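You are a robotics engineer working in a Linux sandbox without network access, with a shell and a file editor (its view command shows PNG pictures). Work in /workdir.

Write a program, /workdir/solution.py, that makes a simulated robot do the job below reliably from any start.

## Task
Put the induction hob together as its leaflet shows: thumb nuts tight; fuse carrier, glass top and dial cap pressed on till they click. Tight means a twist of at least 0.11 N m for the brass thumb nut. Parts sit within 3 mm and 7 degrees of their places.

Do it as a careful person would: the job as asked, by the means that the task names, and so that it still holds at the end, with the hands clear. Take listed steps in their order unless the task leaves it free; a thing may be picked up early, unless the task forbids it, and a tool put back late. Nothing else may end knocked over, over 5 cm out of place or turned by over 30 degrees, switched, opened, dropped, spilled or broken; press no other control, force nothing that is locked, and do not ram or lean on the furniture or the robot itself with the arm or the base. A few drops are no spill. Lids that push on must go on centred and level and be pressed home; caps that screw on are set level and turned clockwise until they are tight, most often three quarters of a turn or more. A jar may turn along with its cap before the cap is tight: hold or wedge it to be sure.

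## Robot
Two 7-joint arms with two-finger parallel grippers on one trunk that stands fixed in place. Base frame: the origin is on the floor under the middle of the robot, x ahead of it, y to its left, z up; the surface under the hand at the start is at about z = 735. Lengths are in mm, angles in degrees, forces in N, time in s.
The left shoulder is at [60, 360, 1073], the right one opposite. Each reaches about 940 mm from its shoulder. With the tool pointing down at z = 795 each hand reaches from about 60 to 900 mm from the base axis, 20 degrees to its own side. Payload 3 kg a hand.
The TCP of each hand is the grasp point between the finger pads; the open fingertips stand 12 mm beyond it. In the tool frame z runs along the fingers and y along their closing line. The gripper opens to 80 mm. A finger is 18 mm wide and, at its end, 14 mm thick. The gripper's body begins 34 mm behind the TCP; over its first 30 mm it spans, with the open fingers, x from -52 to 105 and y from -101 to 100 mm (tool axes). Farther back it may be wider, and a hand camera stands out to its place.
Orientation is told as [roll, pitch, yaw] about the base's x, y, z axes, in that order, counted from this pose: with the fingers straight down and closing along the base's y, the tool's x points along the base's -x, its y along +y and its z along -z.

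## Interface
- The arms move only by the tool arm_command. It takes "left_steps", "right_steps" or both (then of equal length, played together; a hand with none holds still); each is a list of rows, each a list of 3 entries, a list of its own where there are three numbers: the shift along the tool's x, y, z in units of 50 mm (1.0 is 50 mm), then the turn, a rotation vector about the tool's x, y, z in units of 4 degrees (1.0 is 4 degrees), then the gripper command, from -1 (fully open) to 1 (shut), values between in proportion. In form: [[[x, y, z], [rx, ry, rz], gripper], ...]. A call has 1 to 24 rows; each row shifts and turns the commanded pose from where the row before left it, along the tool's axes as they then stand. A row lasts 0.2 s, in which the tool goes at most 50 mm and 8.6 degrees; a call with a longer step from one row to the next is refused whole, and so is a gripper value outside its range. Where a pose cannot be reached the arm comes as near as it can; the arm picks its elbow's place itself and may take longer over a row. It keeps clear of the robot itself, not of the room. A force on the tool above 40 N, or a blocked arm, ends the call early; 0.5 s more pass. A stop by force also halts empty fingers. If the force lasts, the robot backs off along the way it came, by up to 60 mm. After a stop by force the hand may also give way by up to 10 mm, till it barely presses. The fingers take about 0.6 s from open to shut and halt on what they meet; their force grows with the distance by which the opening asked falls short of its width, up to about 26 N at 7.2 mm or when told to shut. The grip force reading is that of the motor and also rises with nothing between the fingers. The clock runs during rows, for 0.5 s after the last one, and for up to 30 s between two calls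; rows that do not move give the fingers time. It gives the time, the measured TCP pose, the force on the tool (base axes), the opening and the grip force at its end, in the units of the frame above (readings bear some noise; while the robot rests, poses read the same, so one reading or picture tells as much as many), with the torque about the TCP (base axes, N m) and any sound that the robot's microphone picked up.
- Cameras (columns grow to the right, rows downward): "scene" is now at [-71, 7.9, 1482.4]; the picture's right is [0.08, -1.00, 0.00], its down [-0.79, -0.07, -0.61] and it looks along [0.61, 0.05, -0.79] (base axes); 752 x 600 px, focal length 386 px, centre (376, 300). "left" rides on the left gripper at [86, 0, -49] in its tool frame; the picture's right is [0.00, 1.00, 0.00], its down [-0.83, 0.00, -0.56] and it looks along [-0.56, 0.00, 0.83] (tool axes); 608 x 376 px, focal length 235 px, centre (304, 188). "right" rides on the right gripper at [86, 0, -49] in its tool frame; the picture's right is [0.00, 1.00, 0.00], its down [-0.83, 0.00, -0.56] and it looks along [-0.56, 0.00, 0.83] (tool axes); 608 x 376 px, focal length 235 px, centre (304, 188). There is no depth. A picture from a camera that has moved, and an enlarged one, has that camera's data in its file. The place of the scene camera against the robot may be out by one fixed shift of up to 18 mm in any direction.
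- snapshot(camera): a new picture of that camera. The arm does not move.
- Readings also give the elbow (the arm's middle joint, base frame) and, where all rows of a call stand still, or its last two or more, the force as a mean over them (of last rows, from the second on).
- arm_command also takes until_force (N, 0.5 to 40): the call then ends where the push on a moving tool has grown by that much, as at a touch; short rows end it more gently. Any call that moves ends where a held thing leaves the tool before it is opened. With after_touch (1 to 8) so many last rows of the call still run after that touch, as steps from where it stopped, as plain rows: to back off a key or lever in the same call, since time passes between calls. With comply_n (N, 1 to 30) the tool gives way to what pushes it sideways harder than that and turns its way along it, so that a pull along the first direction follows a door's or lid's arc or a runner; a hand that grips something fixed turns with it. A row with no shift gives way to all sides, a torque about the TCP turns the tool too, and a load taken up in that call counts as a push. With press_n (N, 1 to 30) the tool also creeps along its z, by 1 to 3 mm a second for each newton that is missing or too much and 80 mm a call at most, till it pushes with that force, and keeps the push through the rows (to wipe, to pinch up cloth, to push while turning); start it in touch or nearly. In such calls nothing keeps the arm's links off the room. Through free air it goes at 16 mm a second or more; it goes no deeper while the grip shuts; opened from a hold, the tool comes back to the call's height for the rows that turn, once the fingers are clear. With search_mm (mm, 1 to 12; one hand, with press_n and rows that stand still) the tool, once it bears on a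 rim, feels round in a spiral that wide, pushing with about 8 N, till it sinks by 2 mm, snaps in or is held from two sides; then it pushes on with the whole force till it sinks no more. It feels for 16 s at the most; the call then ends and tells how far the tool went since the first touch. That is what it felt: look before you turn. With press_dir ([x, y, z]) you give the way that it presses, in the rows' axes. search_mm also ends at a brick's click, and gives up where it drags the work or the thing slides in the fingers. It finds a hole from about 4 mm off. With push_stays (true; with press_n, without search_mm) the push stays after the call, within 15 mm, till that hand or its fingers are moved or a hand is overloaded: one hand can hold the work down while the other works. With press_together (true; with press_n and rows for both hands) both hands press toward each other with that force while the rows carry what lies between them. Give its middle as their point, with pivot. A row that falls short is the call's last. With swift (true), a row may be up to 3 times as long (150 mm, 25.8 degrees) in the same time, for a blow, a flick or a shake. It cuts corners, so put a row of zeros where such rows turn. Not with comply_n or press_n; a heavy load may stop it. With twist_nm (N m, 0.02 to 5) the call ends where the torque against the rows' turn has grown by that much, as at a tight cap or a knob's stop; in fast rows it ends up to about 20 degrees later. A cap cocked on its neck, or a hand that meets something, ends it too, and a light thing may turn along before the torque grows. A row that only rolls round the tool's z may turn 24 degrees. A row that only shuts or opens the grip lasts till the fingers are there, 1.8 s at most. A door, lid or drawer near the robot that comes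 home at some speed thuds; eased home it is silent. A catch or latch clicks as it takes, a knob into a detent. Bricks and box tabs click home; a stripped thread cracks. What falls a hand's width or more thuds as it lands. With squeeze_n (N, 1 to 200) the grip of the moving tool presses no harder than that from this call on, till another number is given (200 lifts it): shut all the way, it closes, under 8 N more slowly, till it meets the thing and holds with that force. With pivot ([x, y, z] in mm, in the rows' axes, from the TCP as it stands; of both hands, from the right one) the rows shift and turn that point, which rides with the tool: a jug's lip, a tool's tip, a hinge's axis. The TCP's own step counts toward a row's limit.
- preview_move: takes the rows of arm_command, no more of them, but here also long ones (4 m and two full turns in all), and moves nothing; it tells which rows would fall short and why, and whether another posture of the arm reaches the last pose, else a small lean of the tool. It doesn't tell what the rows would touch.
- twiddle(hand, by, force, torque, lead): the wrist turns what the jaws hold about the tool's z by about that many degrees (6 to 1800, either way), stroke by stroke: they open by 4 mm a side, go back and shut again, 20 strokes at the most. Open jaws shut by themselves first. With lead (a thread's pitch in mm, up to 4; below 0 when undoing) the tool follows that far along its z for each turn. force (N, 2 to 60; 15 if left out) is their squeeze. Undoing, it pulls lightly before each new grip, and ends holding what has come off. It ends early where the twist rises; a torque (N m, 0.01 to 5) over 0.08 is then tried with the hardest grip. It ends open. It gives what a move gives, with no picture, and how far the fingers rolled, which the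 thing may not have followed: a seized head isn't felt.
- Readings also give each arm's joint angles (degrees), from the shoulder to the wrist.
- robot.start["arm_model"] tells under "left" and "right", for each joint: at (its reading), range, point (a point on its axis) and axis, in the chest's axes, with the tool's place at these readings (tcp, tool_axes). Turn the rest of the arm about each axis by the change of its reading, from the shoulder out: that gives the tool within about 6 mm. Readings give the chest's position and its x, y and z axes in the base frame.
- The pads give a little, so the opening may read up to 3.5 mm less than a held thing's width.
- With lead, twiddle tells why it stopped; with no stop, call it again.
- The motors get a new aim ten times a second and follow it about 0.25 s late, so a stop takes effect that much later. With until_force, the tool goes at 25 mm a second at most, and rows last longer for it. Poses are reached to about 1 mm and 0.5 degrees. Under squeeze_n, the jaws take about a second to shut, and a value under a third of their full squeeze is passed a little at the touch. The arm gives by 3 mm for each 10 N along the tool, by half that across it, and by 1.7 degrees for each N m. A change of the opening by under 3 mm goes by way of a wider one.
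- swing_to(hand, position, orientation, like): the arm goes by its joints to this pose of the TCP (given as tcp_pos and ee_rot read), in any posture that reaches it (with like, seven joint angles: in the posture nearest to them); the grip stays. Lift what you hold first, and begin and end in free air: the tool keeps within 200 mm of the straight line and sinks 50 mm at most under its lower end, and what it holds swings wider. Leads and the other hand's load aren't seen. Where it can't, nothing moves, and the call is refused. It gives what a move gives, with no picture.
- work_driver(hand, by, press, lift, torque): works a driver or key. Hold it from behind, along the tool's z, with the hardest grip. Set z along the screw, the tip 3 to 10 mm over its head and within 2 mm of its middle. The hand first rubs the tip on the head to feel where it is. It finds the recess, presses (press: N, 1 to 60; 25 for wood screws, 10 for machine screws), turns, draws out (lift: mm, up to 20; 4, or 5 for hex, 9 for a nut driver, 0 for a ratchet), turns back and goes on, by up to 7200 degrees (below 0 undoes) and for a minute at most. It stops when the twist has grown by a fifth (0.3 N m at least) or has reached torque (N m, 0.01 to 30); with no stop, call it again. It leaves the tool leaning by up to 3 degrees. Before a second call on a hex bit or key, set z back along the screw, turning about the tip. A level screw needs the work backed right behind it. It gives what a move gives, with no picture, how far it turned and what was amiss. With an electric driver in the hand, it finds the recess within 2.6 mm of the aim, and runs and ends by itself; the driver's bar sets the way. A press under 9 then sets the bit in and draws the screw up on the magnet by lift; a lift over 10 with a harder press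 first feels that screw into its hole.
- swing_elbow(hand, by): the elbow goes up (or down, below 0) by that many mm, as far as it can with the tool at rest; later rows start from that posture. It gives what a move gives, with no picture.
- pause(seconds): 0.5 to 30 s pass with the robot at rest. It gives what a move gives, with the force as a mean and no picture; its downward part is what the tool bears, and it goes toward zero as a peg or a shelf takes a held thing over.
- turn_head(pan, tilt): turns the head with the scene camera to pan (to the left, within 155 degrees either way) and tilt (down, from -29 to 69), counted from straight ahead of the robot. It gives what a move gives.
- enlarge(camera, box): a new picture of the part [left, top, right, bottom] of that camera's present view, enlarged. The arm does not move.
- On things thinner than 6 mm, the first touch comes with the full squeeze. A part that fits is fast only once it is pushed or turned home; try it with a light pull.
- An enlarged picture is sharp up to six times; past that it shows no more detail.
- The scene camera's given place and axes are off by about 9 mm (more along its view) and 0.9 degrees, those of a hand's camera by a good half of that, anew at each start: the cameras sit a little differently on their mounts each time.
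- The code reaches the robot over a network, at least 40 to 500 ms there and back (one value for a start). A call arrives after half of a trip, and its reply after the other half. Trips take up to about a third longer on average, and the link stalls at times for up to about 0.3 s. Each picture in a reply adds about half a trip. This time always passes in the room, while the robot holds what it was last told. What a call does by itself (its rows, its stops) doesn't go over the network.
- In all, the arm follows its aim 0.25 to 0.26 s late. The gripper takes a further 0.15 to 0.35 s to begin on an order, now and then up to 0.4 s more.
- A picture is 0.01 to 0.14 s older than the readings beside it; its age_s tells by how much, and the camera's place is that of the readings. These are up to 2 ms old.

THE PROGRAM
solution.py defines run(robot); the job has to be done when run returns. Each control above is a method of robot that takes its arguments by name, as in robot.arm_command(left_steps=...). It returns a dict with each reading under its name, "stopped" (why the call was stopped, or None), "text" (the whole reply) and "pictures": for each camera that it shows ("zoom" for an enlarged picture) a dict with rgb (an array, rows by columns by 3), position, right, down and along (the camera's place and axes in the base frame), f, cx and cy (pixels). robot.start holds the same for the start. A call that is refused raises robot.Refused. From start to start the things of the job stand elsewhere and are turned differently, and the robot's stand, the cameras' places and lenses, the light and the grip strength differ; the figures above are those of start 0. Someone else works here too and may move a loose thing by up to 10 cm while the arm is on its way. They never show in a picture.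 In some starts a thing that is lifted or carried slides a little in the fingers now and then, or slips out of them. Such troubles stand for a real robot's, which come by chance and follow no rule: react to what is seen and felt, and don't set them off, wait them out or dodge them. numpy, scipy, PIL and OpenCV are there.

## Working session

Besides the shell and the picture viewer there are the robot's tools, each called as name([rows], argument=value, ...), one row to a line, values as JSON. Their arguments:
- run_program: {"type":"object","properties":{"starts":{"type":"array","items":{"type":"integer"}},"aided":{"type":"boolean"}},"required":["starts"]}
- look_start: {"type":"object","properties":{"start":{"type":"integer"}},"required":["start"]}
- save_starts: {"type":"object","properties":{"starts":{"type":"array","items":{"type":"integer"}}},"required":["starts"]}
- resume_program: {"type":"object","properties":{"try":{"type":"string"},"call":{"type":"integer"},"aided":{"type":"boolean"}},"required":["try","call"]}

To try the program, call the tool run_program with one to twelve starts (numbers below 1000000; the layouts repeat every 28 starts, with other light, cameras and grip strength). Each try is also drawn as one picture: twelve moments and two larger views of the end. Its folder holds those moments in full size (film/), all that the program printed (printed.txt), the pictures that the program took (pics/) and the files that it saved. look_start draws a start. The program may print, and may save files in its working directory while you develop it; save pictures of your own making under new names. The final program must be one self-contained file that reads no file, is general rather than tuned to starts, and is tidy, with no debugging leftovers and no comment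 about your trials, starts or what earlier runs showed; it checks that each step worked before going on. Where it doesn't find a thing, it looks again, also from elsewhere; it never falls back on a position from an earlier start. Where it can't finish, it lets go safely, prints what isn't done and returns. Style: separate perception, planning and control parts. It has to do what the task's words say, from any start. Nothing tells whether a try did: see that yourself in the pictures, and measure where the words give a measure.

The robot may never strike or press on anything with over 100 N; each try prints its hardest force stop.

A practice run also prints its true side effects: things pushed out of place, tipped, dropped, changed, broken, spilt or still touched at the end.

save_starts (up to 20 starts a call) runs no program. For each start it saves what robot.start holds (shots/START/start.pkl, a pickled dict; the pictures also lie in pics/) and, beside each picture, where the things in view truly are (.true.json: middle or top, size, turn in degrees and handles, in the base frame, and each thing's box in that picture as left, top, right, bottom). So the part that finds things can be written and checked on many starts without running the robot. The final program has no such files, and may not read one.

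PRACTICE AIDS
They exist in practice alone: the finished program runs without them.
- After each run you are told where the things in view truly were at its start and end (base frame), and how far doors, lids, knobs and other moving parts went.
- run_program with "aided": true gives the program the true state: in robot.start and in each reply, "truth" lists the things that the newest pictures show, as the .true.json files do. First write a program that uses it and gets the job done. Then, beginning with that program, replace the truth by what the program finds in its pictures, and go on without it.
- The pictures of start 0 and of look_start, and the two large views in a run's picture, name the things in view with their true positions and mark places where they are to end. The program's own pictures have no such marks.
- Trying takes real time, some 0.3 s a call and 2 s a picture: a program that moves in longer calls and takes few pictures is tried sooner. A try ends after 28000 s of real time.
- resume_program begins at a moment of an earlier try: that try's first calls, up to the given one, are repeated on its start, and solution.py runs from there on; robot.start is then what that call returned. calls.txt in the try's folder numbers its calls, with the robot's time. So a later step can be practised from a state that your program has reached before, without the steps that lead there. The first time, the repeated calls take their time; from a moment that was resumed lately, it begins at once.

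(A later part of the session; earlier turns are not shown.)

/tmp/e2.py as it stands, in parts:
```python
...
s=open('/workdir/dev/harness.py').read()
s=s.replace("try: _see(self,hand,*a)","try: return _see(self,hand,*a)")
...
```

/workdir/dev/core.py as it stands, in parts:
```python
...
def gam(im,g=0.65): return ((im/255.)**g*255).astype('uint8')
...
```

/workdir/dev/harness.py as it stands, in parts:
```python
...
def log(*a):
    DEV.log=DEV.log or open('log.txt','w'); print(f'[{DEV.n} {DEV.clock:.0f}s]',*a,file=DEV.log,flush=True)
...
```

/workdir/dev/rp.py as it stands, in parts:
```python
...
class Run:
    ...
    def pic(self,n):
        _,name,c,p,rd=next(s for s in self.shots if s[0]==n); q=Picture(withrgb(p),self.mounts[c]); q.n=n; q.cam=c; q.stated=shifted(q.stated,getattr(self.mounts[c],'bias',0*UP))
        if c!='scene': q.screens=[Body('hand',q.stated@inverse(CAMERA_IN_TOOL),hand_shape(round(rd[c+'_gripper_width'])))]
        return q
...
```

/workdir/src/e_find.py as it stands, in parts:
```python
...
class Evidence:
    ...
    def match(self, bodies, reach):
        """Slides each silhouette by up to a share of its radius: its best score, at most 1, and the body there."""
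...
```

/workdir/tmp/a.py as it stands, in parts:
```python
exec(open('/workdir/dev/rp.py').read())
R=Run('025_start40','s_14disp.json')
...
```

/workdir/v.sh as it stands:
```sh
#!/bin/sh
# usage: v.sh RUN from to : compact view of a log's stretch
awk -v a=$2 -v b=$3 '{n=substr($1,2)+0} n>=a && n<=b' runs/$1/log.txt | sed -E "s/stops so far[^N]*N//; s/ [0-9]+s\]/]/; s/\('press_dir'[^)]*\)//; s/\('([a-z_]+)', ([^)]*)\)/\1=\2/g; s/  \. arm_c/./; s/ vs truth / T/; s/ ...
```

```bash
cd /workdir && cat src/c_parts.py; grep -n -A22 "^def coil\|^def nut\|^def sensor" src/c_models.py; cat dev/slid.py | head -30; python3 dev/slid.py 025 2>&1 | tail -60
```

```text
@dataclass(frozen=True)
class Handle:
    """Where a thing can be gripped: the middle, the heights of the fingertips and of its top, and its width."""
    x: float
    y: float
    tips: float
    top: float
    width: float
    closing: float = None  # bearing of the closing line; None where it is round
    short: float = 0.0  # how far above its seat the thing has to be let go


HANDLES = {
    "base": [Handle(*(np.array([45, -35]) + 46.7 * heading(a)[:2]), 8.2, 19, 2.6, a) for a in (142, 132, 152, 122, 162)],
    "guide": [Handle(0, 7, 10, 27, 4, 90), Handle(0, 7, 10, 27, 72, 0), Handle(0, 7, 16, 27, 4, 90),
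              Handle(-29, 7, 10, 27, 4, 90), Handle(29, 7, 10, 27, 4, 90)],
    "rotor": [Handle(0, 0, 9.3, 16, 30)],
    "bracket": [Handle(0, 0, 2, 12, 34, 90), Handle(0, 0, 5.2, 12, 34)],
    "main board": [Handle(-13, -13.75, 10.5, 23.2, 17.5, 90)],
    "fuse": [Handle(0, 0, 9, 19, 30, 0), Handle(0, 0, 9, 19, 12, 90), Handle(0, 0, 14.4, 19, 30, 0)],
    "sink": [Handle(0, 0, 22, 28, 34, 90, 3.0), Handle(0, 0, 12, 28, 56, 0), Handle(0, 0, 12, 28, 34, 90)],
    "grille": [Handle(0, 0, 8, 24, 3.8, 0), Handle(0, 0, 15, 24, 3.8, 0), Handle(0, -14, 8, 24, 3.8, 0), Handle(0, 14, 8, 24, 3.8, 0)],
    "inlet": [Handle(0, 0, 5, 20, 23, 90), Handle(0, -6, 5, 20, 33.2, 0), Handle(0, 0, 14.4, 20, 23, 90),
              Handle(0, -3.5, 14.4, 20, 33.2, 0)],
    "coil": [Handle(0, 0, 9.3, 17, 34)],
    "sensor": [Handle(0, 0, 10, 16.4, 22)],
    "nut": [Handle(0, 0, 2.5, 12, 18, None, 3.0)],
    "key board": [Handle(0, -8, 3.5, 13, 16, 0)],
    "display": [Handle(0, 0, 8, 18, 19.6, 0), Handle(0, 0, 14.4, 18, 37.6, 90, 3.5), Handle(0, 0, 14.4, 18, 19.6, 0)],
    "glass": [Handle(0, 0, 31, 31, 0)],
    "cap": [Handle(0, 0, 4, 16.2, 32.4)]}


@dataclass(frozen=True, eq=False)
class Seat:
    """A part's place on its parent."""
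    kind: str
    parent: str
    pose: np.ndarray
    entry: float  # the height above that place at which the two first meet
    fastening: str = None  # "click" or "thread"

    @property
    def lean(self):
        """How far the tool may lean while it puts the part on."""
        return 10 if self.kind == "coil" else {"thread": 0, "click": 19}.get(self.fastening, 28)

    def poses(self, parent_pose):
        """All the poses in which the part sits right."""
        period = SYMMETRY.get(self.kind, 360)
        angles = (0,) if period == 360 else (0, 180) if period == 180 else range(0, 360, 30)
        return [parent_pose @ self.pose @ flat_pose(0, 0, 0, angle) for angle in angles]

    def nearest(self, parent_pose, pose):
        """Of the poses in which the part sits right, the one nearest to the given pose."""
        place, period = parent_pose @ self.pose, SYMMETRY.get(self.kind, 360)
        yaw = yaw_of(inverse(place) @ pose)
        return place @ flat_pose(0, 0, 0, yaw if period < 90 else yaw - wrap(yaw, period))


LEAFLET = [Seat("guide", "base", pose_of((-68, 7.7, 7)), 9.5),
           Seat("rotor", "base", pose_of((45, -35, 8.5)), 13.5),
           Seat("bracket", "base", pose_of((45, -35, 25.5)), 8),
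           Seat("main board", "base", pose_of((-50, 63, 12)), 7.3),
           Seat("fuse", "main board", pose_of((-40, 22, 2)), 7, "click"),
           Seat("sink", "main board", pose_of((36, -12, -4)), 6),
           Seat("grille", "base", pose_of((-144.5, -55.2, 12)), 32),
           Seat("inlet", "base", pose_of((70, 100.1, 15.6)), 28.4),
           Seat("coil", "base", pose_of((*COIL_AT, 38)), 14),
           Seat("sensor", "coil", pose_of((0, 0, 8)), 9),
           *(Seat("nut", "base", pose_of((*stud, 42)), 10, "thread") for stud in STUDS),
           Seat("key board", "base", pose_of((121, 0, 44)), 8),
           Seat("display", "key board", pose_of((0, 30, -3.8)), 5.8),
           Seat("glass", "base", pose_of((0, 0, 37.3)), 16, "click"),
           Seat("cap", "glass", pose_of((121, -42, 31.1)), 10, "click")]
TIGHT = 0.11  # N m


def attitudes(kind):
    """The ways in which a part may stand; those on a row of pegs may also lean to either side."""
    axis, angle = {"sink": ("x", 20), "display": ("y", 31)}.get(kind, (None, 0))
    return [np.eye(3)] + ([turn(axis, angle)] if axis else [])


def attitude_of(up):
    """The least rotation that makes this direction of a thing point up."""
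    axis = np.cross(up, UP)
    return from_rotvec((unit(axis) if axis.any() else heading(0)) * np.arctan2(np.linalg.norm(axis), up[2]))


def twins(kind, up):
    """The directions of a part that look like this one when they point up."""
    return [up, up * (-1, -1, 1)] if kind in SYMMETRY else [up]


@functools.lru_cache(maxsize=None)
def balanced(kind):
    """The corners of a part, counted from the middle of its bulk."""
    shape = SHAPES[kind]
    grid = np.stack(np.meshgrid(*map(spaced, shape.low, shape.high, [1.5] * 3)), -1).reshape(-1, 3)
    return np.vstack([solid.corners for solid in shape.bulk]) - grid[shape.gap(grid) < 0.4].mean(0)


def steadiness(kind, up, way):
    """How far a part at rest may be leant that way, and still fall back."""
    heights = balanced(kind) @ unit(up)
    foot = balanced(kind)[heights < heights.min() + 0.3]
    return float(np.degrees(np.arctan2((foot @ way).max(), -heights.min())))


@functools.lru_cache(maxsize=None)
def tumbles(kind):
    """All attitudes in which a part can come to rest after a fall; round ones lie with their x axis level."""
    found = attitudes(kind)
    for plane in ConvexHull(balanced(kind)).equations:
        up = -plane[:3].round(3)
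        if min(steadiness(kind, up, heading(angle) @ attitude_of(up)) for angle in range(0, 360, 15)) > 5:
            if SYMMETRY.get(kind, 360) < 90:
                up = np.array([0, np.hypot(*up[:2]), up[2]])
            same = twins(kind, up) + (twins(kind, -up) if kind in ("nut", "grille") else [])
            if all(other[2] @ twin < 0.97 for other in found for twin in same):
                found.append(attitude_of(up))
    return found


def resting_ups(kind):
    """Each direction of a part that can point up while it lies at rest."""
    return sorted({tuple(twin.round(2)) for attitude in tumbles(kind) for twin in twins(kind, attitude[2])})


def nearest_up(kind, pose):
    return max(resting_ups(kind), key=lambda up: pose[2, :3] @ up)


def tipped(pose):
    return tilt_of(pose) > 40


def lookalikes(kind):
    """The changes of pose after which a part looks much the same."""
    if kind == "sink":
        return [pose_of((pitch, 0, 0)) for pitch in (-7.7, 7.7)]
    return [flat_pose(0, 0, 0, 180)] if kind in ("inlet", "guide") else []
77:def coil_solids():
78-    solids = [rod(0, 0, 78, 0, 8, "dark", 0.5), disc(0, 0, 74.8, 8, "copper"),
79-              rod(0, 0, 17, 8, 17, "dark"), disc(0, 0, 7.5, 17)]
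80-    for angle in EARS:
81-        solids += [box(76, 101, -8, 8, 0, 4, "dark", frame=flat_pose(0, 0, 0, angle)),
82-                   disc(*92 * heading(angle)[:2], 2.4, 4)]
83-    return solids + [box(17, 75, -6.3, 6.3, 8, 8.3, "dark", 0, flat_pose(0, 0, 0, 60 * k)) for k in range(6)]
84-
85-
86:def sensor_solids():
87-    return [rod(0, 0, 11, 9, 16.4, "white"), rod(0, 0, 7, 2.6, 9, "white"), rod(0, 0, 5.8, 0, 2.6, "white"),
88-            disc(0, 0, 6.9, 17, "metal")]
89-
90-
91:def nut_solids():
92-    return [rod(0, 0, 9, 0, 12, "brass"), disc(0, 0, 2.3, 12)]
93-
94-
95-def key_board_solids():
96-    return [box(-17, 17, -85, 85, 0, 2, "green", 0), box(-8, 8, -18, 2, 2, 13, "white", 0.8),
97-            box(-8, 8, -50, -34, 2, 13, "metal"), rod(0, -42, 3, 13, 34.5, "metal", 1.5),
98-            disc(0, 60, 3, 2), disc(0, -72, 3, 2), disc(0, 44, 1.7, 2), disc(0, 16, 1.7, 2)]
99-
100-
101-def display_solids():
102-    return [box(-9.8, 9.8, -18.8, 18.8, 5.8, 18, "white", 0.3), patch(-9.5, 9.5, -18.5, 18.5, 18, "red"),
103-            rod(0, -14, 1.2, 0, 5.8, "metal"), rod(0, 14, 1.2, 0, 5.8, "metal")]
104-
105-
106-def glass_solids():
107-    return [box(-156.2, 156.2, -118.1, 118.1, 0, 31, "grey", 0.5), patch(-143, 143, -105, 105, 31, "glass"),
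108-            disc(121, -42, 4.7, 31), patch(110, 132, 10.5, 48.7, 31, "red"), disc(-28, 0, 82.6, 31, "glass")]
109-
110-
111-def cap_solids():
112-    return [rod(0, 0, 16.2, 0, 14.6, "metal", 0.3), rod(0, 0, 14.5, 14.6, 16.2, "metal")]
113-
import sys,re,glob
for f in sorted(glob.glob(f'/workdir/runs/{sys.argv[1]}_start*/log.txt')):
    out=[];last=''
    for l in open(f):
        m=re.match(r'\[(\d+) (\d+)s\]\s+held ([a-z ]+) (\S+) d (.*) w',l)
        if m:
            d=[float(v) for v in m[5].split()]
            if max(map(abs,d[:3]))>2.2 or max(map(abs,d[3:]))>5: out.append(f'{m[1]}{m[3][:4]}({d[0]:.0f},{d[2]:.0f},{d[4]:.0f}°{"g" if last=="g" else ""})')
            last=''
        if '] grasp' in l: last='g'
        m=re.match(r'\[(\d+).*TROUBLE the ([a-z ]+) is not.*check_load',l)
        if m: out.append(f'{m[1]}DROP-{m[2]}')
    print(f.split('/')[-2][4:],*out)
start40
start43 582DROP-coil
start45 326guid(8,-4,21°)
start46 727DROP-nut
start47 100nut(-2,5,-0°g) 105nut(1,-5,0°)
start48 475DROP-coil 619DROP-sensor
start49 201DROP-main board 281sink(1,4,1°) 615DROP-key board
start50 574gril(8,-1,21°) 713DROP-coil
start51 409brac(0,0,0°) 490DROP-fuse 666DROP-coil
start52
```

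```bash
cd /workdir && cat > dev/drops.py <<'E'
import json,re,sys,glob,numpy as np
for f in sorted(glob.glob(f'/workdir/runs/{sys.argv[1]}_start*/log.txt')):
    R={}
    for l in open(f.replace('log.txt','replies.jsonl')):
        try: name,k,r=json.loads(l)
        except: break
        R[r['n']]=(name,k,r)
    g=None
    for l in open(f):
        m=re.match(r'\[(\d+) (\d+)s\] grasp (.*) (left|right) lean (\d+)',l)
        if m: g=m
        m=re.match(r'\[(\d+) (\d+)s.*TROUBLE the ([a-z ]+) is not.*check_load',l)
        if m:
            n=int(m[1]); name,k,r=R[n]; s=g[4]; p=next(R[i][2] for i in range(n-1,0,-1) if i in R and s+'_tcp_pos' in R[i][2])
            shut=next((R[i][2] for i in range(int(g[1]),n) if i in R and R[i][0]=='arm_command' and R[i][1].get(s+'_steps',[[0,0,0]])[0][2]==1),None)
            print(f.split('/')[-2][4:],n,m[3],'lean',g[5],'t since grip',round(r['clock']-shut['clock'],1),'rows',len(k.get(s+'_steps',[])),'from',np.round(p[s+'_tcp_pos']),'to',np.round(r[s+'_tcp_pos']),np.round(r[s+'_ee_rot']),'w',p[s+'_gripper_width'],'gf',p[s+'_grasp_force'],(r['stopped'] or '')[:60],[x for x in r['text'].split('\n') if 'heard' in x])
E
python3 dev/drops.py 025; python3 dev/drops.py 024;  python3 dev/drops.py 023
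```

```text
start43 582 coil lean 0 t since grip 4.3 rows 24 from [754. 298. 770.] to [733. 262. 880.] [ 0. -0. 30.] w 33.3 gf 43.8 stopped in row 10 (left hand): the held thing left the tool; ['heard: thud']
start46 727 nut lean 28 t since grip 8.1 rows 4 from [759. 370. 887.] to [760. 364. 808.] [ -1.  30. -61.] w 16.7 gf 42.8 stopped in row 4 (left hand): the force on the tool passed i []
start48 475 coil lean 0 t since grip 7.4 rows 24 from [760. 379. 771.] to [568. 155. 890.] [   0.   -0. -149.] w 33.3 gf 41.7 stopped in row 24 (left hand): the held thing left the tool; []
start48 619 sensor lean 0 t since grip 5.7 rows 11 from [ 794. -150.  769.] to [ 721. -128.  781.] [0. 0. 0.] w 20.6 gf 42.3 stopped in row 7 (right hand): the held thing left the tool; []
start49 201 main board lean 0 t since grip 3.9 rows 14 from [ 644. -146.  771.] to [ 640. -114.  880.] [-0.  0. 45.] w 17.6 gf 33.0 stopped in row 7 (right hand): the held thing left the tool; []
start49 615 key board lean 0 t since grip 3.7 rows 24 from [ 818. -221.  764.] to [ 815. -218.  895.] [  0.  -0. -42.] w 15.1 gf 33.2 stopped in row 7 (right hand): the held thing left the tool; []
start50 713 coil lean 0 t since grip 6.0 rows 23 from [751. 276. 771.] to [629. 133. 887.] [   0.    0. -140.] w 33.4 gf 22.3 stopped in row 17 (left hand): the held thing left the tool; []
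start51 490 fuse lean 0 t since grip 5.2 rows 16 from [706. 336. 769.] to [670. 225. 878.] [  0.   0. -22.] w 29.2 gf 31.7 stopped in row 12 (left hand): the held thing left the tool; ['heard: thud']
start51 666 coil lean 28 t since grip 5.8 rows 21 from [917. 276. 771.] to [804. 317. 796.] [  -2.   19. -124.] w 33.4 gf 31.5 stopped in row 17 (left hand): the held thing left the tool; []
start35 196 base lean 0 t since grip 7.8 rows 18 from [673. 349. 770.] to [632. 270. 833.] [  0.  -0. -79.] w 2.4 gf 37.6 stopped in row 8 (left hand): the held thing left the tool;  []
start35 564 coil lean 19 t since grip 7.5 rows 24 from [862. 194. 772.] to [684. 134. 886.] [  0. -19. -15.] w 33.2 gf 38.1 stopped in row 15 (left hand): the held thing left the tool; ['heard: thud']
start37 613 coil lean 0 t since grip 5.2 rows 24 from [ 841. -274.  769.] to [ 762. -196.  879.] [ -0.  -0. 147.] w 33.4 gf 35.9 stopped in row 11 (right hand): the held thing left the tool ['heard: thud']
start39 424 coil lean 0 t since grip 7.4 rows 24 from [751. 281. 771.] to [690. 199. 893.] [  0.  -0. -21.] w 33.2 gf 33.7 stopped in row 16 (left hand): the held thing left the tool; []
start42 467 sink lean 0 t since grip 3.7 rows 24 from [748. 410. 782.] to [741. 386. 889.] [ 0. -0. 19.] w 33.1 gf 21.8 stopped in row 7 (left hand): the held thing left the tool;  []
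start42 528 sink lean 0 t since grip 5.2 rows 24 from [748. 417. 781.] to [683. 252. 890.] [  7.   7. -61.] w 33.6 gf 21.9 stopped in row 15 (left hand): the held thing left the tool; ['heard: thud']
start42 667 coil lean 19 t since grip 19.0 rows 19 from [528. 149. 928.] to [707. 304. 873.] [  0. -19.  -4.] w 33.6 gf 21.8 stopped in row 16 (left hand): the held thing left the tool; ['heard: thud']
start44 615 sensor lean 0 t since grip 6.9 rows 17 from [784. -80. 771.] to [560.  57. 888.] [-0.  0. 90.] w 19.2 gf 43.0 stopped in row 17 (right hand): the held thing left the tool []
```

```bash
cd /workdir && W=170 ./v.sh 025_start48 474 545 | grep -v "^\[[0-9]*\]\. " | head -40; ls runs/025_start48/pics | grep png | awk -F_ '{print $1}' | tr '\n' ' ' | cut -c1-100; cat dev/sh.py | head -20; cat src/e_find.py
```

```text
[474] held coil 0.80 d -0.0 -0.3 0.1 -0.0 -0.0 -0.1 w 33.3
[475] . l z 890.1 F [-0.9, 1.0, 0.2] w 0.1 stopped in row 24 (left hand): the held thing left the tool; the commanded pose is now the measured one
[475] TROUBLE the coil is not where it was @ seat bring travel play check_load
[476] find_again coil [558. 158. 875.]
[479] recognise coil 1 views: 
[482] recognise coil 1 views: 
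[485] recognise coil 1 views: 
[488] recognise coil 1 views: 
[492] recognise coil 1 views: 
[510] recognise coil 6 views: 
[514] recognise coil 1 views: 
[520] recognise coil 1 views: 
[522] recognise coil 1 views: 
[524] recognise coil 1 views: 
[530] recognise coil 1 views: 
[532] recognise coil 1 views: 
[535] recognise coil 1 views: 
[541] recognise coil 1 views: 
[541] TROUBLE the coil is not to be found @ _run_code <module>:74 run run find_again
[541] find_again coil [558. 158. 875.]
[545] recognise coil 1 views: 
000 000 000 001 002 003 004 008 012 015 017 023 028 033 036 039 041 044 049 052 054 057 059 062 063 
import sys,cv2,numpy as np,glob
# usage: sh.py RUN out name1 name2 ... : stack overlay jpgs
run=sys.argv[1]; ims=[cv2.imread(glob.glob(f'/workdir/runs/{run}/f{int(a.split("_")[0]):04d}_{a.split("_")[1]}*')[0]) for a in sys.argv[2:]]
w=max(i.shape[1] for i in ims); cv2.imwrite('/workdir/tmp/o.png',np.vstack([np.pad(i,((0,0),(0,w-i.shape[1]),(0,0))) for i in ims]))


# ======================================================================================
# Perception: finding the table and the things on it by colour and silhouette
# ======================================================================================

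@dataclass(eq=False)
class Table:
    """The table top: a rectangle whose x axis points away from the robot."""
    pose: np.ndarray
    half: np.ndarray

    @property
    def z(self):
        return self.pose[2, 3]

    def outline(self, margin=0.0, far=None):
        x, y = self.half + margin
        back = x if far is None else self.half[0] + far
        return apply(self.pose, [(-x, -y, 0), (back, -y, 0), (back, y, 0), (-x, y, 0)])

    def inset(self, points):
        """How far each point lies inside the table's edge."""
        return (self.half - np.abs(apply(inverse(self.pose), points)[..., :2])).min(-1)

    def grid(self, step, inset=0.0):
        xs, ys = (spaced(inset - half, half - inset, step) for half in self.half)
        return apply(self.pose, [(x, y, 0) for x in xs for y in ys])


# Mean and spread of each tone's log(red / green), log(blue / green) and log(green), less the table's.
TONES = {"table": ((0, 0, -0.15), (0.022, 0.035, 0.45)),
         "dark": ((0.09, 0.15, -1.35), (0.08, 0.10, 0.42)), "glass": ((0.13, 0.15, -0.8), (0.05, 0.07, 0.8)),
         "grey": ((0.09, 0.17, -0.38), (0.035, 0.05, 0.36)), "metal": ((0.14, 0.11, -0.15), (0.04, 0.05, 0.42)),
         "white": ((0.14, 0.10, 0.15), (0.04, 0.05, 0.25)), "print": ((0.15, 0.10, -0.1), (0.05, 0.07, 0.7)),
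         "brass": ((0.27, -0.5, -0.25), (0.09, 0.26, 0.45)), "yellow": ((0.31, -0.55, -0.05), (0.06, 0.25, 0.3)),
         "copper": ((0.9, -0.4, -1.25), (0.28, 0.25, 0.5)), "red": ((0.72, 0.06, -0.8), (0.26, 0.09, 0.45)),
         "glint": ((0.13, -0.18, 0.5), (0.06, 0.13, 0.2)),
         "green": ((-0.85, -0.43, -0.15), (0.32, 0.15, 0.3)), "wood": ((0.38, -0.22, -0.15), (0.08, 0.12, 0.42))}
LABELS = {tone: index for index, tone in enumerate([*TONES, "hole"])}


def colours(rgb):
    red, green, blue = cv2.split(np.log(cv2.GaussianBlur(rgb, (0, 0), 0.6).astype(np.float32) + 10))
    return cv2.merge([red - green, blue - green, green])


def table_colour(picture, within=None):
    """The colour of the table: the greenest of the large, even areas (within the mask, if one is given)."""
    colour = colours(picture.rgb)
    rough = cv2.morphologyEx(colour, cv2.MORPH_GRADIENT, np.ones((5, 5)))
    even = (rough[..., 2] < 0.15) & (colour[..., 2] > 3.9) & (True if within is None else within)
    values = colour[even]
    if len(values) < 200:
        return None
    counts, *edges = np.histogram2d(values[:, 0], values[:, 1], 100, [(-0.5, 0.5)] * 2)
    counts = ndimage.gaussian_filter(counts, 1.2)
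    peaks = np.argwhere((counts == ndimage.maximum_filter(counts, 7)) & (counts > 0.04 * counts.max()))
    hue = min(edges[0][peaks] + 0.005, key=lambda peak: peak[0] + 0.3 * peak[1])
    return np.median(values[np.abs(values[:, :2] - hue).max(1) < 0.03], axis=0)


def likeness(colour, tone):
    """From 0 to 1: how well each pixel, less the table's colour, suits the tone."""
    mean, spread = (np.float32(v) for v in TONES[tone])
    off = (colour - mean) / spread
    like = 1 / (1 + (np.einsum("ijk,ijk->ij", off, off) / 7) ** 2)
    return np.maximum(like, likeness(colour, "glint")) if tone == "brass" else like


def find_table(pictures, z, within=None):
    """The least rectangle round what the pictures show of the table's colour."""
    points = []
    for picture in pictures:
        area = None if within is None else area_of(picture, within.outline(60))
        colour = table_colour(picture, area)
        if colour is None:
            continue
        mask = (likeness(colours(picture.rgb) - colour, "table") > 0.4) & (True if area is None else area)
        mask = cv2.morphologyEx(mask.astype(np.uint8), cv2.MORPH_OPEN, np.ones((5, 5)))
        _, labels, stats, _ = cv2.connectedComponentsWithStats(mask)
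        pixels = np.argwhere((mask > 0) & (stats[labels, cv2.CC_STAT_AREA] > 700))[::3, ::-1]
        points.append(picture.on_plane(pixels, z)[:, :2])
    centre, size, angle = cv2.minAreaRect(np.vstack(points).astype(np.float32))
    quarter = max(range(4), key=lambda k: heading(angle + 90 * k)[:2] @ centre)
    return Table(flat_pose(*centre, z, angle + 90 * quarter), np.roll(size, quarter) / 2)


def area_of(picture, corners):
    """The pixels that show a flat polygon."""
    mask = np.zeros(picture.rgb.shape[:2], np.uint8)
    rim = np.linspace(corners, np.roll(corners, 1, 0), 30).reshape(-1, 3)
    rim = rim[apply(inverse(picture.pose), rim)[:, 2] > 20]
    if len(rim):
        fill(mask, picture.project(rim).clip(-9e3, 9e3), 1)
    return mask > 0


def fill(image, pixels, value):
    cv2.fillConvexPoly(image, cv2.convexHull((pixels * 8 + 0.5).astype(np.int32)), value, shift=3)


def paint(image, picture, bodies, corner=(0, 0), shrink=1):
    """Draws the tones of the bodies into a picture of labels, the lowest solids first."""
    solids = []
    for body in bodies:
        points = apply(body.pose, body.shape.corners)
        pixels = picture.project(points) / shrink - corner
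        for solid, part in zip(body.shape.solids, body.shape.parts):
            top = solid.pose[:3, 3] + np.sign(body.pose[2, 2]) * (solid.half[2] + 0.1 * solid.flat) * UP
            solids.append((body.pose[2, 3] + top[2] * body.pose[2, 2] if abs(body.pose[2, 2]) > 0.7
                           else points[part, 2].max(), pixels[part], solid.tone))
    for _, pixels, tone in sorted(solids, key=lambda solid: solid[0]):
        fill(image, pixels - 0.5 * unit(pixels - pixels.mean(0)), LABELS[tone])
    return image


class Evidence:
    """What the colours of one picture say, given the table and the bodies that are already known."""

    def __init__(self, picture, table, known=()):
        self.picture = picture
        self.hidden = cv2.dilate(paint(np.zeros(picture.rgb.shape[:2], np.uint8), picture, picture.screens),
                                 np.ones((7, 7))) > 0
        self.on_table = area_of(picture, table.outline(-3)) & ~self.hidden
        bare = self.on_table & (paint(np.zeros(self.hidden.shape, np.uint8), picture, known) == 0)
        colour = table_colour(picture, bare)
        if colour is not None and (bare.mean() > 0.1 or picture.mount.table is None):
            picture.mount.table = colour
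        self.colour = colours(picture.rgb) - (picture.mount.table if picture.mount.table is not None else (0, 0, 5))
        plain = cv2.morphologyEx(np.uint8((likeness(self.colour, "table") > 0.6) & self.on_table), cv2.MORPH_OPEN, np.ones((5, 5)))
        border = self.on_table & ~area_of(picture, table.outline(-25))
        if plain.any():
            fill(plain, np.argwhere(plain)[:, ::-1], 1)
        self.on_table &= ~border | (plain > 0)
        self.explain(known)

    def explain(self, known):
        labels = paint(np.zeros(self.hidden.shape, np.uint8), self.picture, known)
        explained = np.where(self.on_table | (labels > 0), 0, 0.6).astype(np.float32)
        for tone, label in LABELS.items():
            near = cv2.dilate((labels == label).astype(np.uint8), np.ones((3, 3))) > 0
            if near.any():
                explained = np.maximum(explained, near * likeness(self.colour, tone if tone in TONES else "dark"))
        self.odd, self.layers = np.where(self.hidden, 0, 1 - explained), {}

    def layer(self, tone, shrink=1):
        """For each pixel: how much better a thing of this tone would explain it; for no tone, how odd it is."""
        if (tone, shrink) not in self.layers:
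            if shrink > 1:
                layer = cv2.blur(self.layer(tone), (shrink, shrink))[::shrink, ::shrink].copy()
            elif tone is None:
                layer = self.odd
            else:
                like = likeness(self.colour, tone)
                layer = np.where(self.hidden, 0, like * self.odd - (1 - like) * (1 - 0.8 * self.odd))
            self.layers[tone, shrink] = layer
        return self.layers[tone, shrink]

    def size(self, shape, point):
        """About how many pixels a shape spans at a point."""
        depth = max(apply(inverse(self.picture.pose), point)[2], 20)
        return np.sqrt(np.prod((shape.high - shape.low)[:2])) * self.picture.focal / depth

    def match(self, bodies, reach):
        """Slides each silhouette by up to a share of its radius: its best score, at most 1, and the body there."""
        shape, middle = bodies[0].shape, self.picture.project(bodies[0].centre)
        size = self.size(shape, bodies[0].centre)
        shrink = int(np.ceil(size / 30))
        reach = int(reach * shape.radius / np.sqrt(np.prod((shape.high - shape.low)[:2])) * size / shrink) + 1
        hulls = self.picture.project(np.vstack([apply(body.pose, shape.hull) for body in bodies]))
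        side = fft.next_fast_len(int(2 * (min(np.abs(hulls - middle).max() / shrink, 80) + reach + 4)), real=True)
        corner = np.round(middle / shrink - side / 2)
        window = np.float32([[1, 0, -corner[0]], [0, 1, -corner[1]]])
        spectra = fft.rfft2([cv2.warpAffine(self.layer(tone, shrink), window, (side, side), flags=cv2.INTER_NEAREST)
                             for tone in [None, *shape.tones]])
        found = []
        for body in bodies:
            labels = paint(np.zeros((side, side), np.uint8), self.picture, [body], corner, shrink)
            inside = np.sign(labels)
            ring = cv2.dilate(inside, np.ones((7, 7))) - cv2.dilate(inside, np.ones((3, 3)))
            weights = np.float32([ring * (-0.5 * inside.sum() / max(ring.sum(), 1)), *(labels == LABELS[t] for t in shape.tones)])
            scores = fft.irfft2((spectra * fft.rfft2(weights).conj()).sum(0), (side, side)) / max(inside.sum(), 1)
            _, score, _, at = cv2.minMaxLoc(np.roll(scores, (reach, reach), (0, 1))[:2 * reach + 1, :2 * reach + 1])
            moved = self.picture.on_plane(middle + shrink * np.subtract(at, reach), body.centre[2])
            found.append((score, Body(body.kind, shifted(body.pose, moved - self.picture.on_plane(middle, body.centre[2])))))
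        return found

    def spots(self, shape, z):
        """Points at the height z near which the colours suit the shape, each with its promise."""
        size = self.size(shape, self.picture.on_plane(np.array(self.hidden.shape[::-1]) / 2, z))
        shrink = int(np.ceil(size / 16))
        suits = np.max([self.layer(tone, shrink) for tone in shape.tones], axis=0).clip(0)
        suits = cv2.GaussianBlur(suits, (0, 0), size / shrink / 3) - 0.6 * cv2.GaussianBlur(suits, (0, 0), size / shrink)
        suits *= cv2.dilate(np.uint8(self.on_table), np.ones((9, 9)))[::shrink, ::shrink]
        peaks = np.argwhere((suits > 0.1) & (suits == cv2.dilate(suits, np.ones((11, 11)))))
        return [(suits[row, column], self.picture.on_plane((shrink * column, shrink * row), z)) for row, column in peaks]

    def clarity(self, points, known):
        """How well the picture shows the points: unhidden, large, and from above."""
        way = self.picture.eye - points.mean(0)
        sharp = min(3.0, self.picture.focal / np.linalg.norm(way))
        return self.picture.shows(points, known).mean() ** 2 * unit(way)[2] ** 2 * sharp ** 0.5


def resting(kind, attitude, spot, yaw):
    """The pose of a thing that lies in the given attitude with its middle over the spot."""
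    shape, rotation = SHAPES[kind], turn("z", yaw) @ attitude
    middle = rotation @ shape.centre
    return pose_of(spot - np.array([middle[0], middle[1], (shape.hull @ rotation[2]).min()]), rotation)


def guesses(kind, evidences, known, floor, attitudes):
    """Scored bodies whose silhouettes suit the pictures; floor gives the height on which a thing lies at a point."""
    shape, spots, found = SHAPES[kind], [], []
    for evidence in evidences:
        for promise, spot in evidence.spots(shape, floor(None) + shape.centre[2]):
            spot = evidence.picture.on_plane(evidence.picture.project(spot), floor(spot) + shape.centre[2])
            round_it = spot + [0.7 * shape.radius * heading(angle) + shape.centre[2] * UP for angle in range(0, 360, 45)]
            spots.append((promise * evidence.clarity(round_it, known), evidence, spot - shape.centre[2] * UP))
    taken = []
    for promise, evidence, spot in sorted(spots, key=lambda item: -item[0]):
        repeats = sum(np.linalg.norm(spot - other) < shape.radius for other in taken)
        if repeats > 1 or len(taken) > 1200 / max(shape.radius, 70) or promise < 0.02:
            continue
        taken.append(spot)
        tried = evidence.match([Body(kind, resting(kind, attitude, spot, yaw))
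                                for attitude in attitudes for yaw in yaws(kind, attitude)], 0.9)
        best = max(score for score, _ in tried)
        found += [item for item in tried if item[0] > max(0.12, best - 0.1)]
    return found


def yaws(kind, attitude):
    period = SYMMETRY.get(kind, 360) if abs(attitude[2, 2]) > 0.99 else 360
    shape = SHAPES[kind]
    slender = np.divide(*np.sort((shape.high - shape.low)[:2]))
    return spaced(0, period, np.clip(min(600 / shape.radius, 36 * slender), 5.5, 20))


def distinct(scored, most):
    """The best of the scored bodies, without near repeats."""
    kept = []
    for _, body in sorted(scored, key=lambda item: -item[0]):
        if len(kept) < most and not any(alike(body, other, 0.4 * body.shape.radius, 25) for other in kept):
            kept.append(body)
    return kept


def alike(one, other, near, turned):
    if np.linalg.norm(one.centre - other.centre) > near or one.pose[:3, 2] @ other.pose[:3, 2] < 0.97:
        return False
    period = SYMMETRY.get(one.kind, 360)
    return period == 0 or abs(wrap(yaw_of(inverse(one.pose) @ other.pose), period)) < turned


def merit(body, evidences, known):
    """Fits a guessed body to the pictures that show it best, and rates it from 0 to 1."""
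    points = body.cloud[::len(body.shape.cloud) // 40]
    ranked = sorted(((evidence.clarity(points, known), k) for k, evidence in enumerate(evidences)), reverse=True)
    chosen = [evidences[k] for value, k in ranked[:2] if value >= 0.5 * ranked[0][0]]
    span = np.clip(body.shape.radius / 10, 3, 16)
    borne = fit({body: LYING}, [e.picture for e in chosen], known, np.geomspace(span, 1, 3 + int(span / 6)))[body].borne
    return max(0.0, np.mean([evidence.match([body], 0)[0][0] for evidence in chosen])) ** 0.5 * borne


def overlap(one, other):
    """The share of one body that lies in the other."""
    if np.linalg.norm(one.centre - other.centre) > one.shape.radius + other.shape.radius:
        return 0.0
    return float((other.shape.gap(apply(inverse(other.pose) @ one.pose, one.shape.skin[::3])) < 1.0).mean())


def recognise(wanted, evidences, known, floor, attitudes=attitudes, least=0.3):
    """Finds as many of the wanted kinds as the pictures show, the surest first: {body: merit}."""
    for evidence in evidences:
        evidence.explain(known)
    rated = []
    for kind, fallen in itertools.product(sorted(set(wanted)), (False, True)):
        ways = [attitude for attitude in attitudes(kind) if tipped(attitude) == fallen]
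        scored = guesses(kind, evidences, known, floor, ways) if ways else []
        rated += [((0.87 if fallen else 1) * merit(body, evidences, known), body)
                  for body in distinct(scored, 3 + 2 * wanted.count(kind))]
        for evidence in evidences:
            evidence.layers.clear()
    found = {}
    for rating, body in sorted(rated, key=lambda item: -item[0] * item[1].shape.radius ** 0.15):
        free = all(max(overlap(body, other), overlap(other, body)) < 0.2 for other in found)
        if rating > least and free and [b.kind for b in found].count(body.kind) < wanted.count(body.kind):
            found[body] = rating
    return found


def find_leaflet(evidences, table):
    """Places the leaflet so that all views see print on it, and some view sees past its rim."""
    sheet, foot = (solid.pose for solid in SHAPES["leaflet"].solids)

    def probes(out):
        rim = [apply(sheet, [(x, 0, -149 - out) for x in spaced(-210, 210, 50)])]
        for side in (210 + out, -210 - out):
            rim += [apply(sheet, [(side, 0, z) for z in (-130, -90, -40, 30)]), apply(foot, [(side, y, 0) for y in (-60, 0, 60)])]
        return np.maximum(np.vstack(rim), (-np.inf, -np.inf, 0))

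    def solidity(points):
        value = np.full(points.shape[:-1], 2.0, np.float32)
        for evidence in evidences:
            layer = np.where(evidence.hidden, 2, evidence.layer("print"))
            value = np.minimum(value, sample(layer, evidence.picture.project(points), 2))
        return np.where(value > 1, 0, value)

    spots, angles = table.grid(24, 80), np.arange(0, 360, 7.5)
    for margin in (22, 10, 5):
        scores = [solidity(spots[:, None] + probes(-margin) @ turn("z", yaw).T).mean(1)
                  - 0.5 * solidity(spots[:, None] + probes(margin) @ turn("z", yaw).T).mean(1) for yaw in angles]
        row, column = np.unravel_index(np.argmax(scores), np.shape(scores))
        spot, yaw, steps = spots[column], angles[row], np.linspace(-1.2, 1.2, 9) * margin
        spots, angles = spot + [(x, y, 0) for x in steps for y in steps], yaw + steps / 3
    return Body("leaflet", flat_pose(*spot, yaw)) if np.max(scores) > 0.5 else None


def odd_spots(evidences, table, known, step=3):
    """Places over the table where every view shows something that the known bodies do not explain."""
    xs, ys = (np.arange(8 - half, half - 8, step) for half in table.half)
    points = apply(table.pose, np.stack(np.meshgrid(ys, (5.0, 12.0, 20.0), xs), -1)[..., [2, 0, 1]])
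    least = np.full(points.shape[:3], 2.0, np.float32)
    for evidence in evidences:
        evidence.explain(known)
        covered = evidence.hidden | (paint(np.zeros(evidence.hidden.shape, np.uint8), evidence.picture, known) > 0)
        layer = np.where(covered, 2, evidence.layer(None))
        least = np.minimum(least, [sample(layer, pixels, 2) for pixels in evidence.picture.project(points)])
    mask = cv2.morphologyEx(np.uint8(((least > 0.7) & (least <= 1)).any(0)), cv2.MORPH_OPEN, np.ones((2, 2)))
    _, labels, stats, _ = cv2.connectedComponentsWithStats(mask)
    areas = stats[1:, cv2.CC_STAT_AREA] * step ** 2
    return [points[0][labels == k + 1].mean(0) for k in np.argsort(-areas) if areas[k] > 130]
```

```bash
cd /workdir && cat > dev/mont.py <<'E'
# usage: mont.py RUN n n n ... : montage of the pictures taken at these calls (nearest snapshot at or after n)
import sys
exec(open('/workdir/dev/rp.py').read())
ims=[]
run=None
for a in sys.argv[1:]:
    if '_start' in a: R=Run(a); continue
    n=next(s[0] for s in R.shots if s[0]>=int(a)); im=cv2.resize(gam(R.pic(n).rgb[...,::-1],.7),(608,376)).copy(); cv2.putText(im,str(n),(4,16),0,.55,(0,255,255),1); ims.append(im)
while len(ims)%2 and len(ims)>1: ims.append(ims[0]*0)
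cv2.imwrite('/workdir/tmp/o.png',np.vstack([np.hstack(ims[i:i+2]) for i in range(0,len(ims),2)]))
E
W=170 ./v.sh 025_start50 712 730 | grep -v "^\[[0-9]*\]\. " | head; python3 dev/mont.py 025_start48 478 484 025_start50 716 722
```

```text
[712] held coil 0.85 d -0.3 0.3 -0.1 0.0 -0.1 -0.3 w 33.4
[713] . l z 887.4 F [-0.5, 0.0, 0.3] w 0.3 stopped in row 17 (left hand): the held thing left the tool; the commanded pose is now the measured one
[713] TROUBLE the coil is not where it was @ seat bring travel play check_load
[714] find_again coil [630. 143. 874.]
[717] recognise coil 1 views: 
[720] recognise coil 1 views: 
[723] recognise coil 1 views: 
[726] recognise coil 1 views: 
[730] recognise coil 1 views: 
```

View /workdir/tmp/o.png

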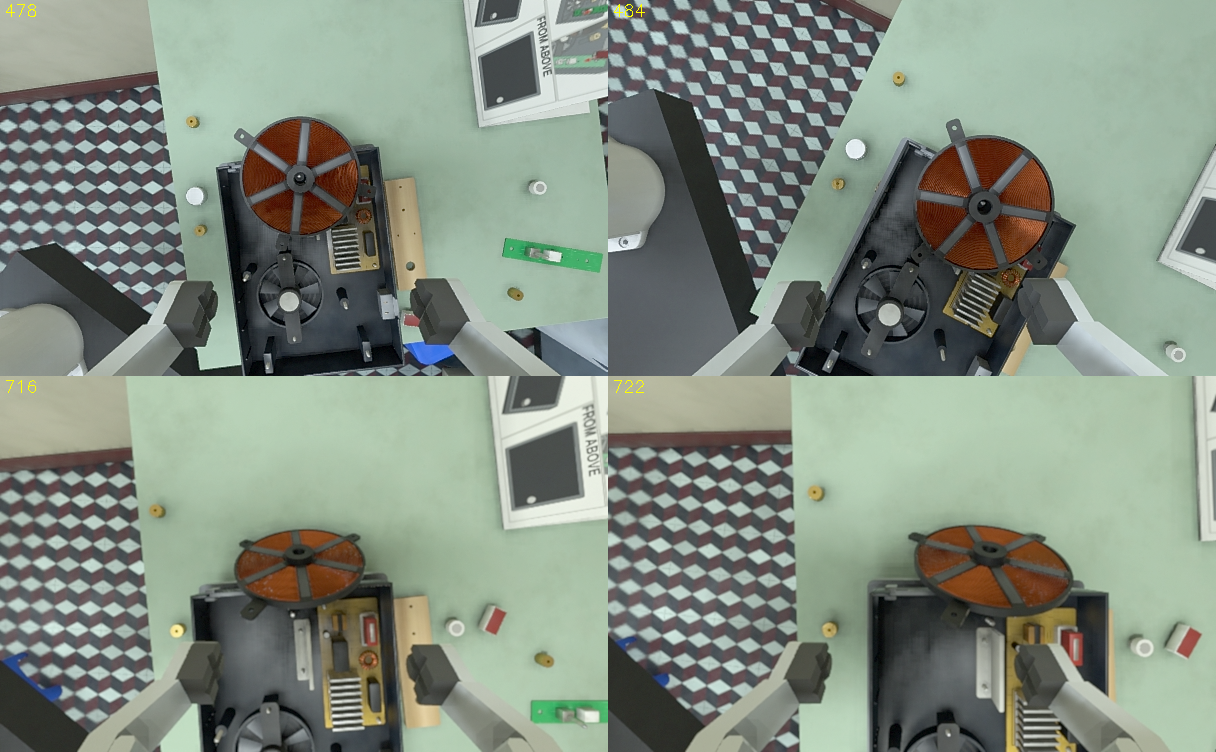

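```bash
cd /workdir && W=230 ./v.sh 025_start49 524 560 | grep -v "fit base" | head -40; echo; W=230 ./v.sh 025_start46 668 730 | grep -v "fit base" | head -60
```

```text
[524] held nut 0.97 d 0.4 0.0 -0.3 0.0 -0.6 -0.0 w 16.8
[529] held nut 0.98 d 0.2 -0.2 -0.1 0.0 0.1 0.0 w 16.8
[533] . until_force=4 l z 856.3 F [-0.7, 0.6, -0.5] w 16.8 
[534] . until_force=6 l z 854.5 F [-0.6, 0.6, -0.2] w 16.8 TOUCH
[534] lower -> True 4.6 of 10 xy [-0. 0.1]
[535] . twidd by=900 force=30 torque=0.14300000000000002 lead=0.25 l z 852.6 F [0.5, 1.1, 0.6] w 27.9 fingers rolled: 900.0 strokes: 6 T 0.04
[537] . twidd by=900 force=30 torque=0.14300000000000002 lead=0.25 l z 852.7 F [-0.2, 0.3, -0.1] w 0.0 the grip shut on nothing fingers rolled: 430.0 strokes: 3 T 0.01
[541] . twist_nm=0.12100000000000001 l z 853.3 F [0.4, 0.8, -1.6] w 0.0 T 0.04
[542] resists -> False z 853.4
[544] TROUBLE the nut is not where it was @ run run mount tighten
[545] find_again nut [591. 129. 842.]
[548] recognise nut 1 views: 
[552] recognise nut 1 views: 
[556] recognise nut 1 views: 
[560] recognise nut 1 views: nut 0.40 @491,-65
[560] find_again -> 489.9 -59.4 809.9 90.0 0.0 7.3 T[ -6.4 -23.4 -32.1] yaw 0.3
[560] set_upright nut 489.9 -59.4 809.9 90.0 0.0 7.3
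[560] TROUBLE the nut has fallen over and can't be set upright @ mount seat fetch set_upright
[560] set_upright nut 489.9 -59.4 809.9 90.0 0.0 7.3
[560] TROUBLE the nut has fallen over and can't be set upright @ mount seat fetch set_upright
[560] GIVE UP g nut

[672] held nut 0.93 d 0.8 -0.0 -0.3 -0.0 0.2 -0.0 w 16.7
[672] FIT-FAIL base 0.55 d -1.8 -3.0 -0.0 0.0 -0.0 -1.6
[677] . until_force=4 l z 856.4 F [0.5, -0.1, 0.2] w 16.7 
[678] . until_force=6 l z 854.1 F [0.6, 0.7, -0.7] w 16.7 TOUCH
[678] lower -> True 3.9 of 10 xy [-0.3 1.1]
[682] . twidd by=900 force=30 torque=0.14300000000000002 lead=0.25 l z 852.4 F [-0.4, 0.6, -0.3] w 28.0 fingers rolled: 900.0 strokes: 6 T -0.01
[684] . twidd by=900 force=30 torque=0.14300000000000002 lead=0.25 l z 852.8 F [0.4, -0.4, -0.2] w 26.9 fingers rolled: 900.0 strokes: 7 T 0.0
[686] . twidd by=900 force=30 torque=0.14300000000000002 lead=0.25 l z 849.6 F [0.0, -0.7, -0.4] w 0.2 the grip shut on nothing fingers rolled: 290.0 strokes: 3 T 0.01
[690] . twist_nm=0.12100000000000001 l z 853.2 F [-0.1, -0.6, 0.7] w 0.0 T 0.02
[691] resists -> False z 853.1
[693] TROUBLE the nut is not where it was @ run run mount tighten
[694] find_again nut [572. 192. 842.]
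[696] recognise nut 1 views: 
[699] recognise nut 1 views: 
[702] recognise nut 1 views: 
[705] recognise nut 1 views: 
[708] recognise nut 1 views: nut 0.57 @579,157
[708] find_again -> 578.7 157.3 840.1 0.0 -0.0 -0.0 T[ 1.7 -0.7 4.1] yaw -0.0
[712] fit nut 0.94 d -1.1 0.4 -3.4 0.0 0.0 0.0
[718] fit nut 0.99 d -0.1 -0.3 0.3 -0.0 -0.0 -0.0
[718] grasp nut left lean 28 skew 0 handle 18 open 30 T[ 0.5 -0.6 1. ] yaw 0.0
[721] . until_force=6 l z 854.4 F [-0.4, 0.4, 1.2] w 30.1 
[725] held nut 0.95 d -1.5 -0.3 0.4 -0.0 -2.0 -0.0 w 16.9
[725] set_down nut 757.7 367.2 735.0 0.0 0.0 -90.0
[727] . l z 807.8 F [0.1, 0.5, -0.3] w 0.0 stopped in row 4 (left hand): the force on the tool passed its limit at 40 N (the readings are from after the stop); the commanded pose is now the measured one 
[727] TROUBLE the nut is not where it was @ bring travel move play check_load
[728] . l z 855.3 F [-0.2, -0.2, 0.1] w 0.0 
[728] find_again nut [760. 364. 795.]
[729] . l z 895.4 F [0.4, 0.2, -0.2] w 79.9 
[730] recognise nut 1 views: 
```

```bash
cd /workdir && cat > dev/nuts.py <<'E'
import sys,re,glob
for f in sorted(glob.glob(f'/workdir/runs/{sys.argv[1]}_start*/log.txt')):
    cur=None
    for l in open(f):
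        m=re.match(r'\[(\d+) (\d+)s\] (.*)',l)
        if not m: continue
        t=m[3].strip()
        k=re.match(r'lower -> (\w+) (\S+) of 10 xy \[(.*)\]',t)
        if k and last=='nut': cur=[f.split('/')[-2][4:],m[1],k[1][0],k[2],'xy',*k[3].split()]
        k=re.match(r'held ([a-z ]+) ',t)
        if k: last=k[1]
        k=re.match(r'\. twidd.* z (\S+) F .* w (\S+) (.*)fingers rolled: (\S+) strokes: (\d+)',t)
        if k and cur: cur.append(f'| {k[4]}/{k[5]} z{k[1]} {k[3][:22]}')
        k=re.match(r'resists -> (\w+)',t)
        if k and cur: cur.append(k[1][0])
        if cur and (t.startswith('error -> nut') or 'TROUBLE' in t): print(*cur,t[9:30] if 'error' in t else 'TROUBLE'); cur=None
E
python3 dev/nuts.py 025; python3 dev/mont.py 025_start49 528 529 547 551
```

```text
start40 567 T 3.1 xy 0.2 0.6 | 900.0/6 z853.9   | 900.0/7 z853.0   | 381.0/5 z852.8 the twist at the wrist T nut 0.5 mm 0.3 deg vs
start40 607 T 3.9 xy 0.4 -0.2 | 900.0/6 z853.0   | 900.0/7 z852.7   | 336.0/4 z854.0 the twist at the wrist T nut 0.3 mm 0.4 deg vs
start40 647 T 3.5 xy -0. -0.3 | 900.0/7 z853.1   | 900.0/7 z852.2   | 355.0/5 z852.7 the twist at the wrist T nut 0.3 mm 0.5 deg vs
start43 674 T 4.3 xy -0.4 -0.1 | 900.0/7 z855.1   | 900.0/7 z853.1   | 376.0/5 z854.3 the twist at the wrist T nut 0.4 mm 0.6 deg vs
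start43 739 T 4.1 xy -0.3 0.1 | 900.0/7 z853.7   | 900.0/7 z852.4   | 370.0/5 z852.8 the twist at the wrist T nut 0.5 mm 0.4 deg vs
start43 782 T 3.6 xy -0.5 -0.3 | 900.0/6 z852.5   | 900.0/6 z853.3   | 353.0/4 z853.0 the twist at the wrist T nut 0.3 mm 0.2 deg vs
start46 637 T 4.1 xy 0. -0.2 | 900.0/6 z854.0   | 900.0/7 z854.3   | 356.0/5 z854.5 the twist at the wrist T nut 0.5 mm 0.3 deg vs
start46 678 T 3.9 xy -0.3 1.1 | 900.0/6 z852.4   | 900.0/7 z852.8   | 290.0/3 z849.6 the grip shut on nothi F TROUBLE
start47 731 T 3.7 xy -0.5 0.1 | 900.0/6 z852.7   | 900.0/6 z853.2   | 403.0/4 z854.8 the twist at the wrist T nut 0.1 mm 0.5 deg vs
start47 773 T 4.0 xy -1. -0.4 | 900.0/6 z853.6   | 900.0/6 z852.1   | 390.0/4 z852.9 the twist at the wrist T nut 0.0 mm 0.5 deg vs
start47 814 T 4.1 xy -0.6 -0.3 | 900.0/7 z852.5   | 900.0/7 z853.4   | 361.0/5 z853.2 the twist at the wrist T nut 0.3 mm 0.9 deg vs
start48 761 T 4.0 xy 0.2 -0.1 | 900.0/7 z853.9   | 900.0/7 z852.1   | 345.0/5 z853.5 the twist at the wrist T nut 0.1 mm 0.6 deg vs
start49 494 T 4.0 xy -0.4 -0.4 | 900.0/6 z854.2   | 900.0/6 z852.8   | 377.0/4 z854.3 the twist at the wrist T nut 0.2 mm 0.1 deg vs
start49 534 T 4.6 xy -0. 0.1 | 900.0/6 z852.6   | 430.0/3 z852.7 the grip shut on nothi F TROUBLE
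start49 586 T 4.1 xy -0.3 0.2 | 900.0/7 z852.4   | 407.0/5 z852.4 the twist at the wrist F | 802.0/8 z853.1 the twist at the wrist T nut 0.6 mm 0.4 deg vs
start50 899 T 3.6 xy 0.3 0.1 | 900.0/7 z852.3   | 900.0/7 z852.5   | 360.0/5 z853.1 the twist at the wrist T nut 0.3 mm 0.3 deg vs
start50 965 T 3.9 xy 0. -0.2 | 900.0/6 z852.4   | 900.0/6 z852.5   | 356.0/4 z852.8 the twist at the wrist T nut 0.9 mm 0.2 deg vs
start50 1007 T 3.8 xy -0.3 0.2 | 900.0/7 z852.5   | 900.0/7 z852.8   | 376.0/5 z852.1 the twist at the wrist T nut 1.1 mm 0.5 deg vs
start51 755 T 4.0 xy -0.5 0. | 900.0/6 z854.6   | 900.0/7 z852.5   | 367.0/4 z853.1 the twist at the wrist T nut 0.5 mm 0.7 deg vs
start51 795 T 3.8 xy 0.5 0.6 | 900.0/7 z852.4   | 900.0/8 z852.5   | 355.0/5 z852.8 the twist at the wrist T nut 0.4 mm 0.6 deg vs
start51 837 T 3.9 xy 0.6 -0.5 | 900.0/6 z852.6   | 900.0/7 z852.2   | 376.0/5 z854.7 the twist at the wrist T nut 0.3 mm 0.5 deg vs
start52 643 T 4.1 xy -0.5 0.1 | 900.0/6 z853.4   | 900.0/6 z852.4   | 382.0/4 z852.9 the twist at the wrist T nut 0.3 mm 0.9 deg vs
start52 705 T 3.5 xy -0.1 0.4 | 900.0/6 z853.0   | 900.0/7 z853.3   | 389.0/5 z852.4 the twist at the wrist T nut 0.3 mm 0.6 deg vs
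start52 770 T 4.0 xy -0.6 -0. | 900.0/7 z853.8   | 900.0/7 z852.7   | 403.0/5 z854.3 the twist at the wrist T nut 0.3 mm 0.4 deg vs
```

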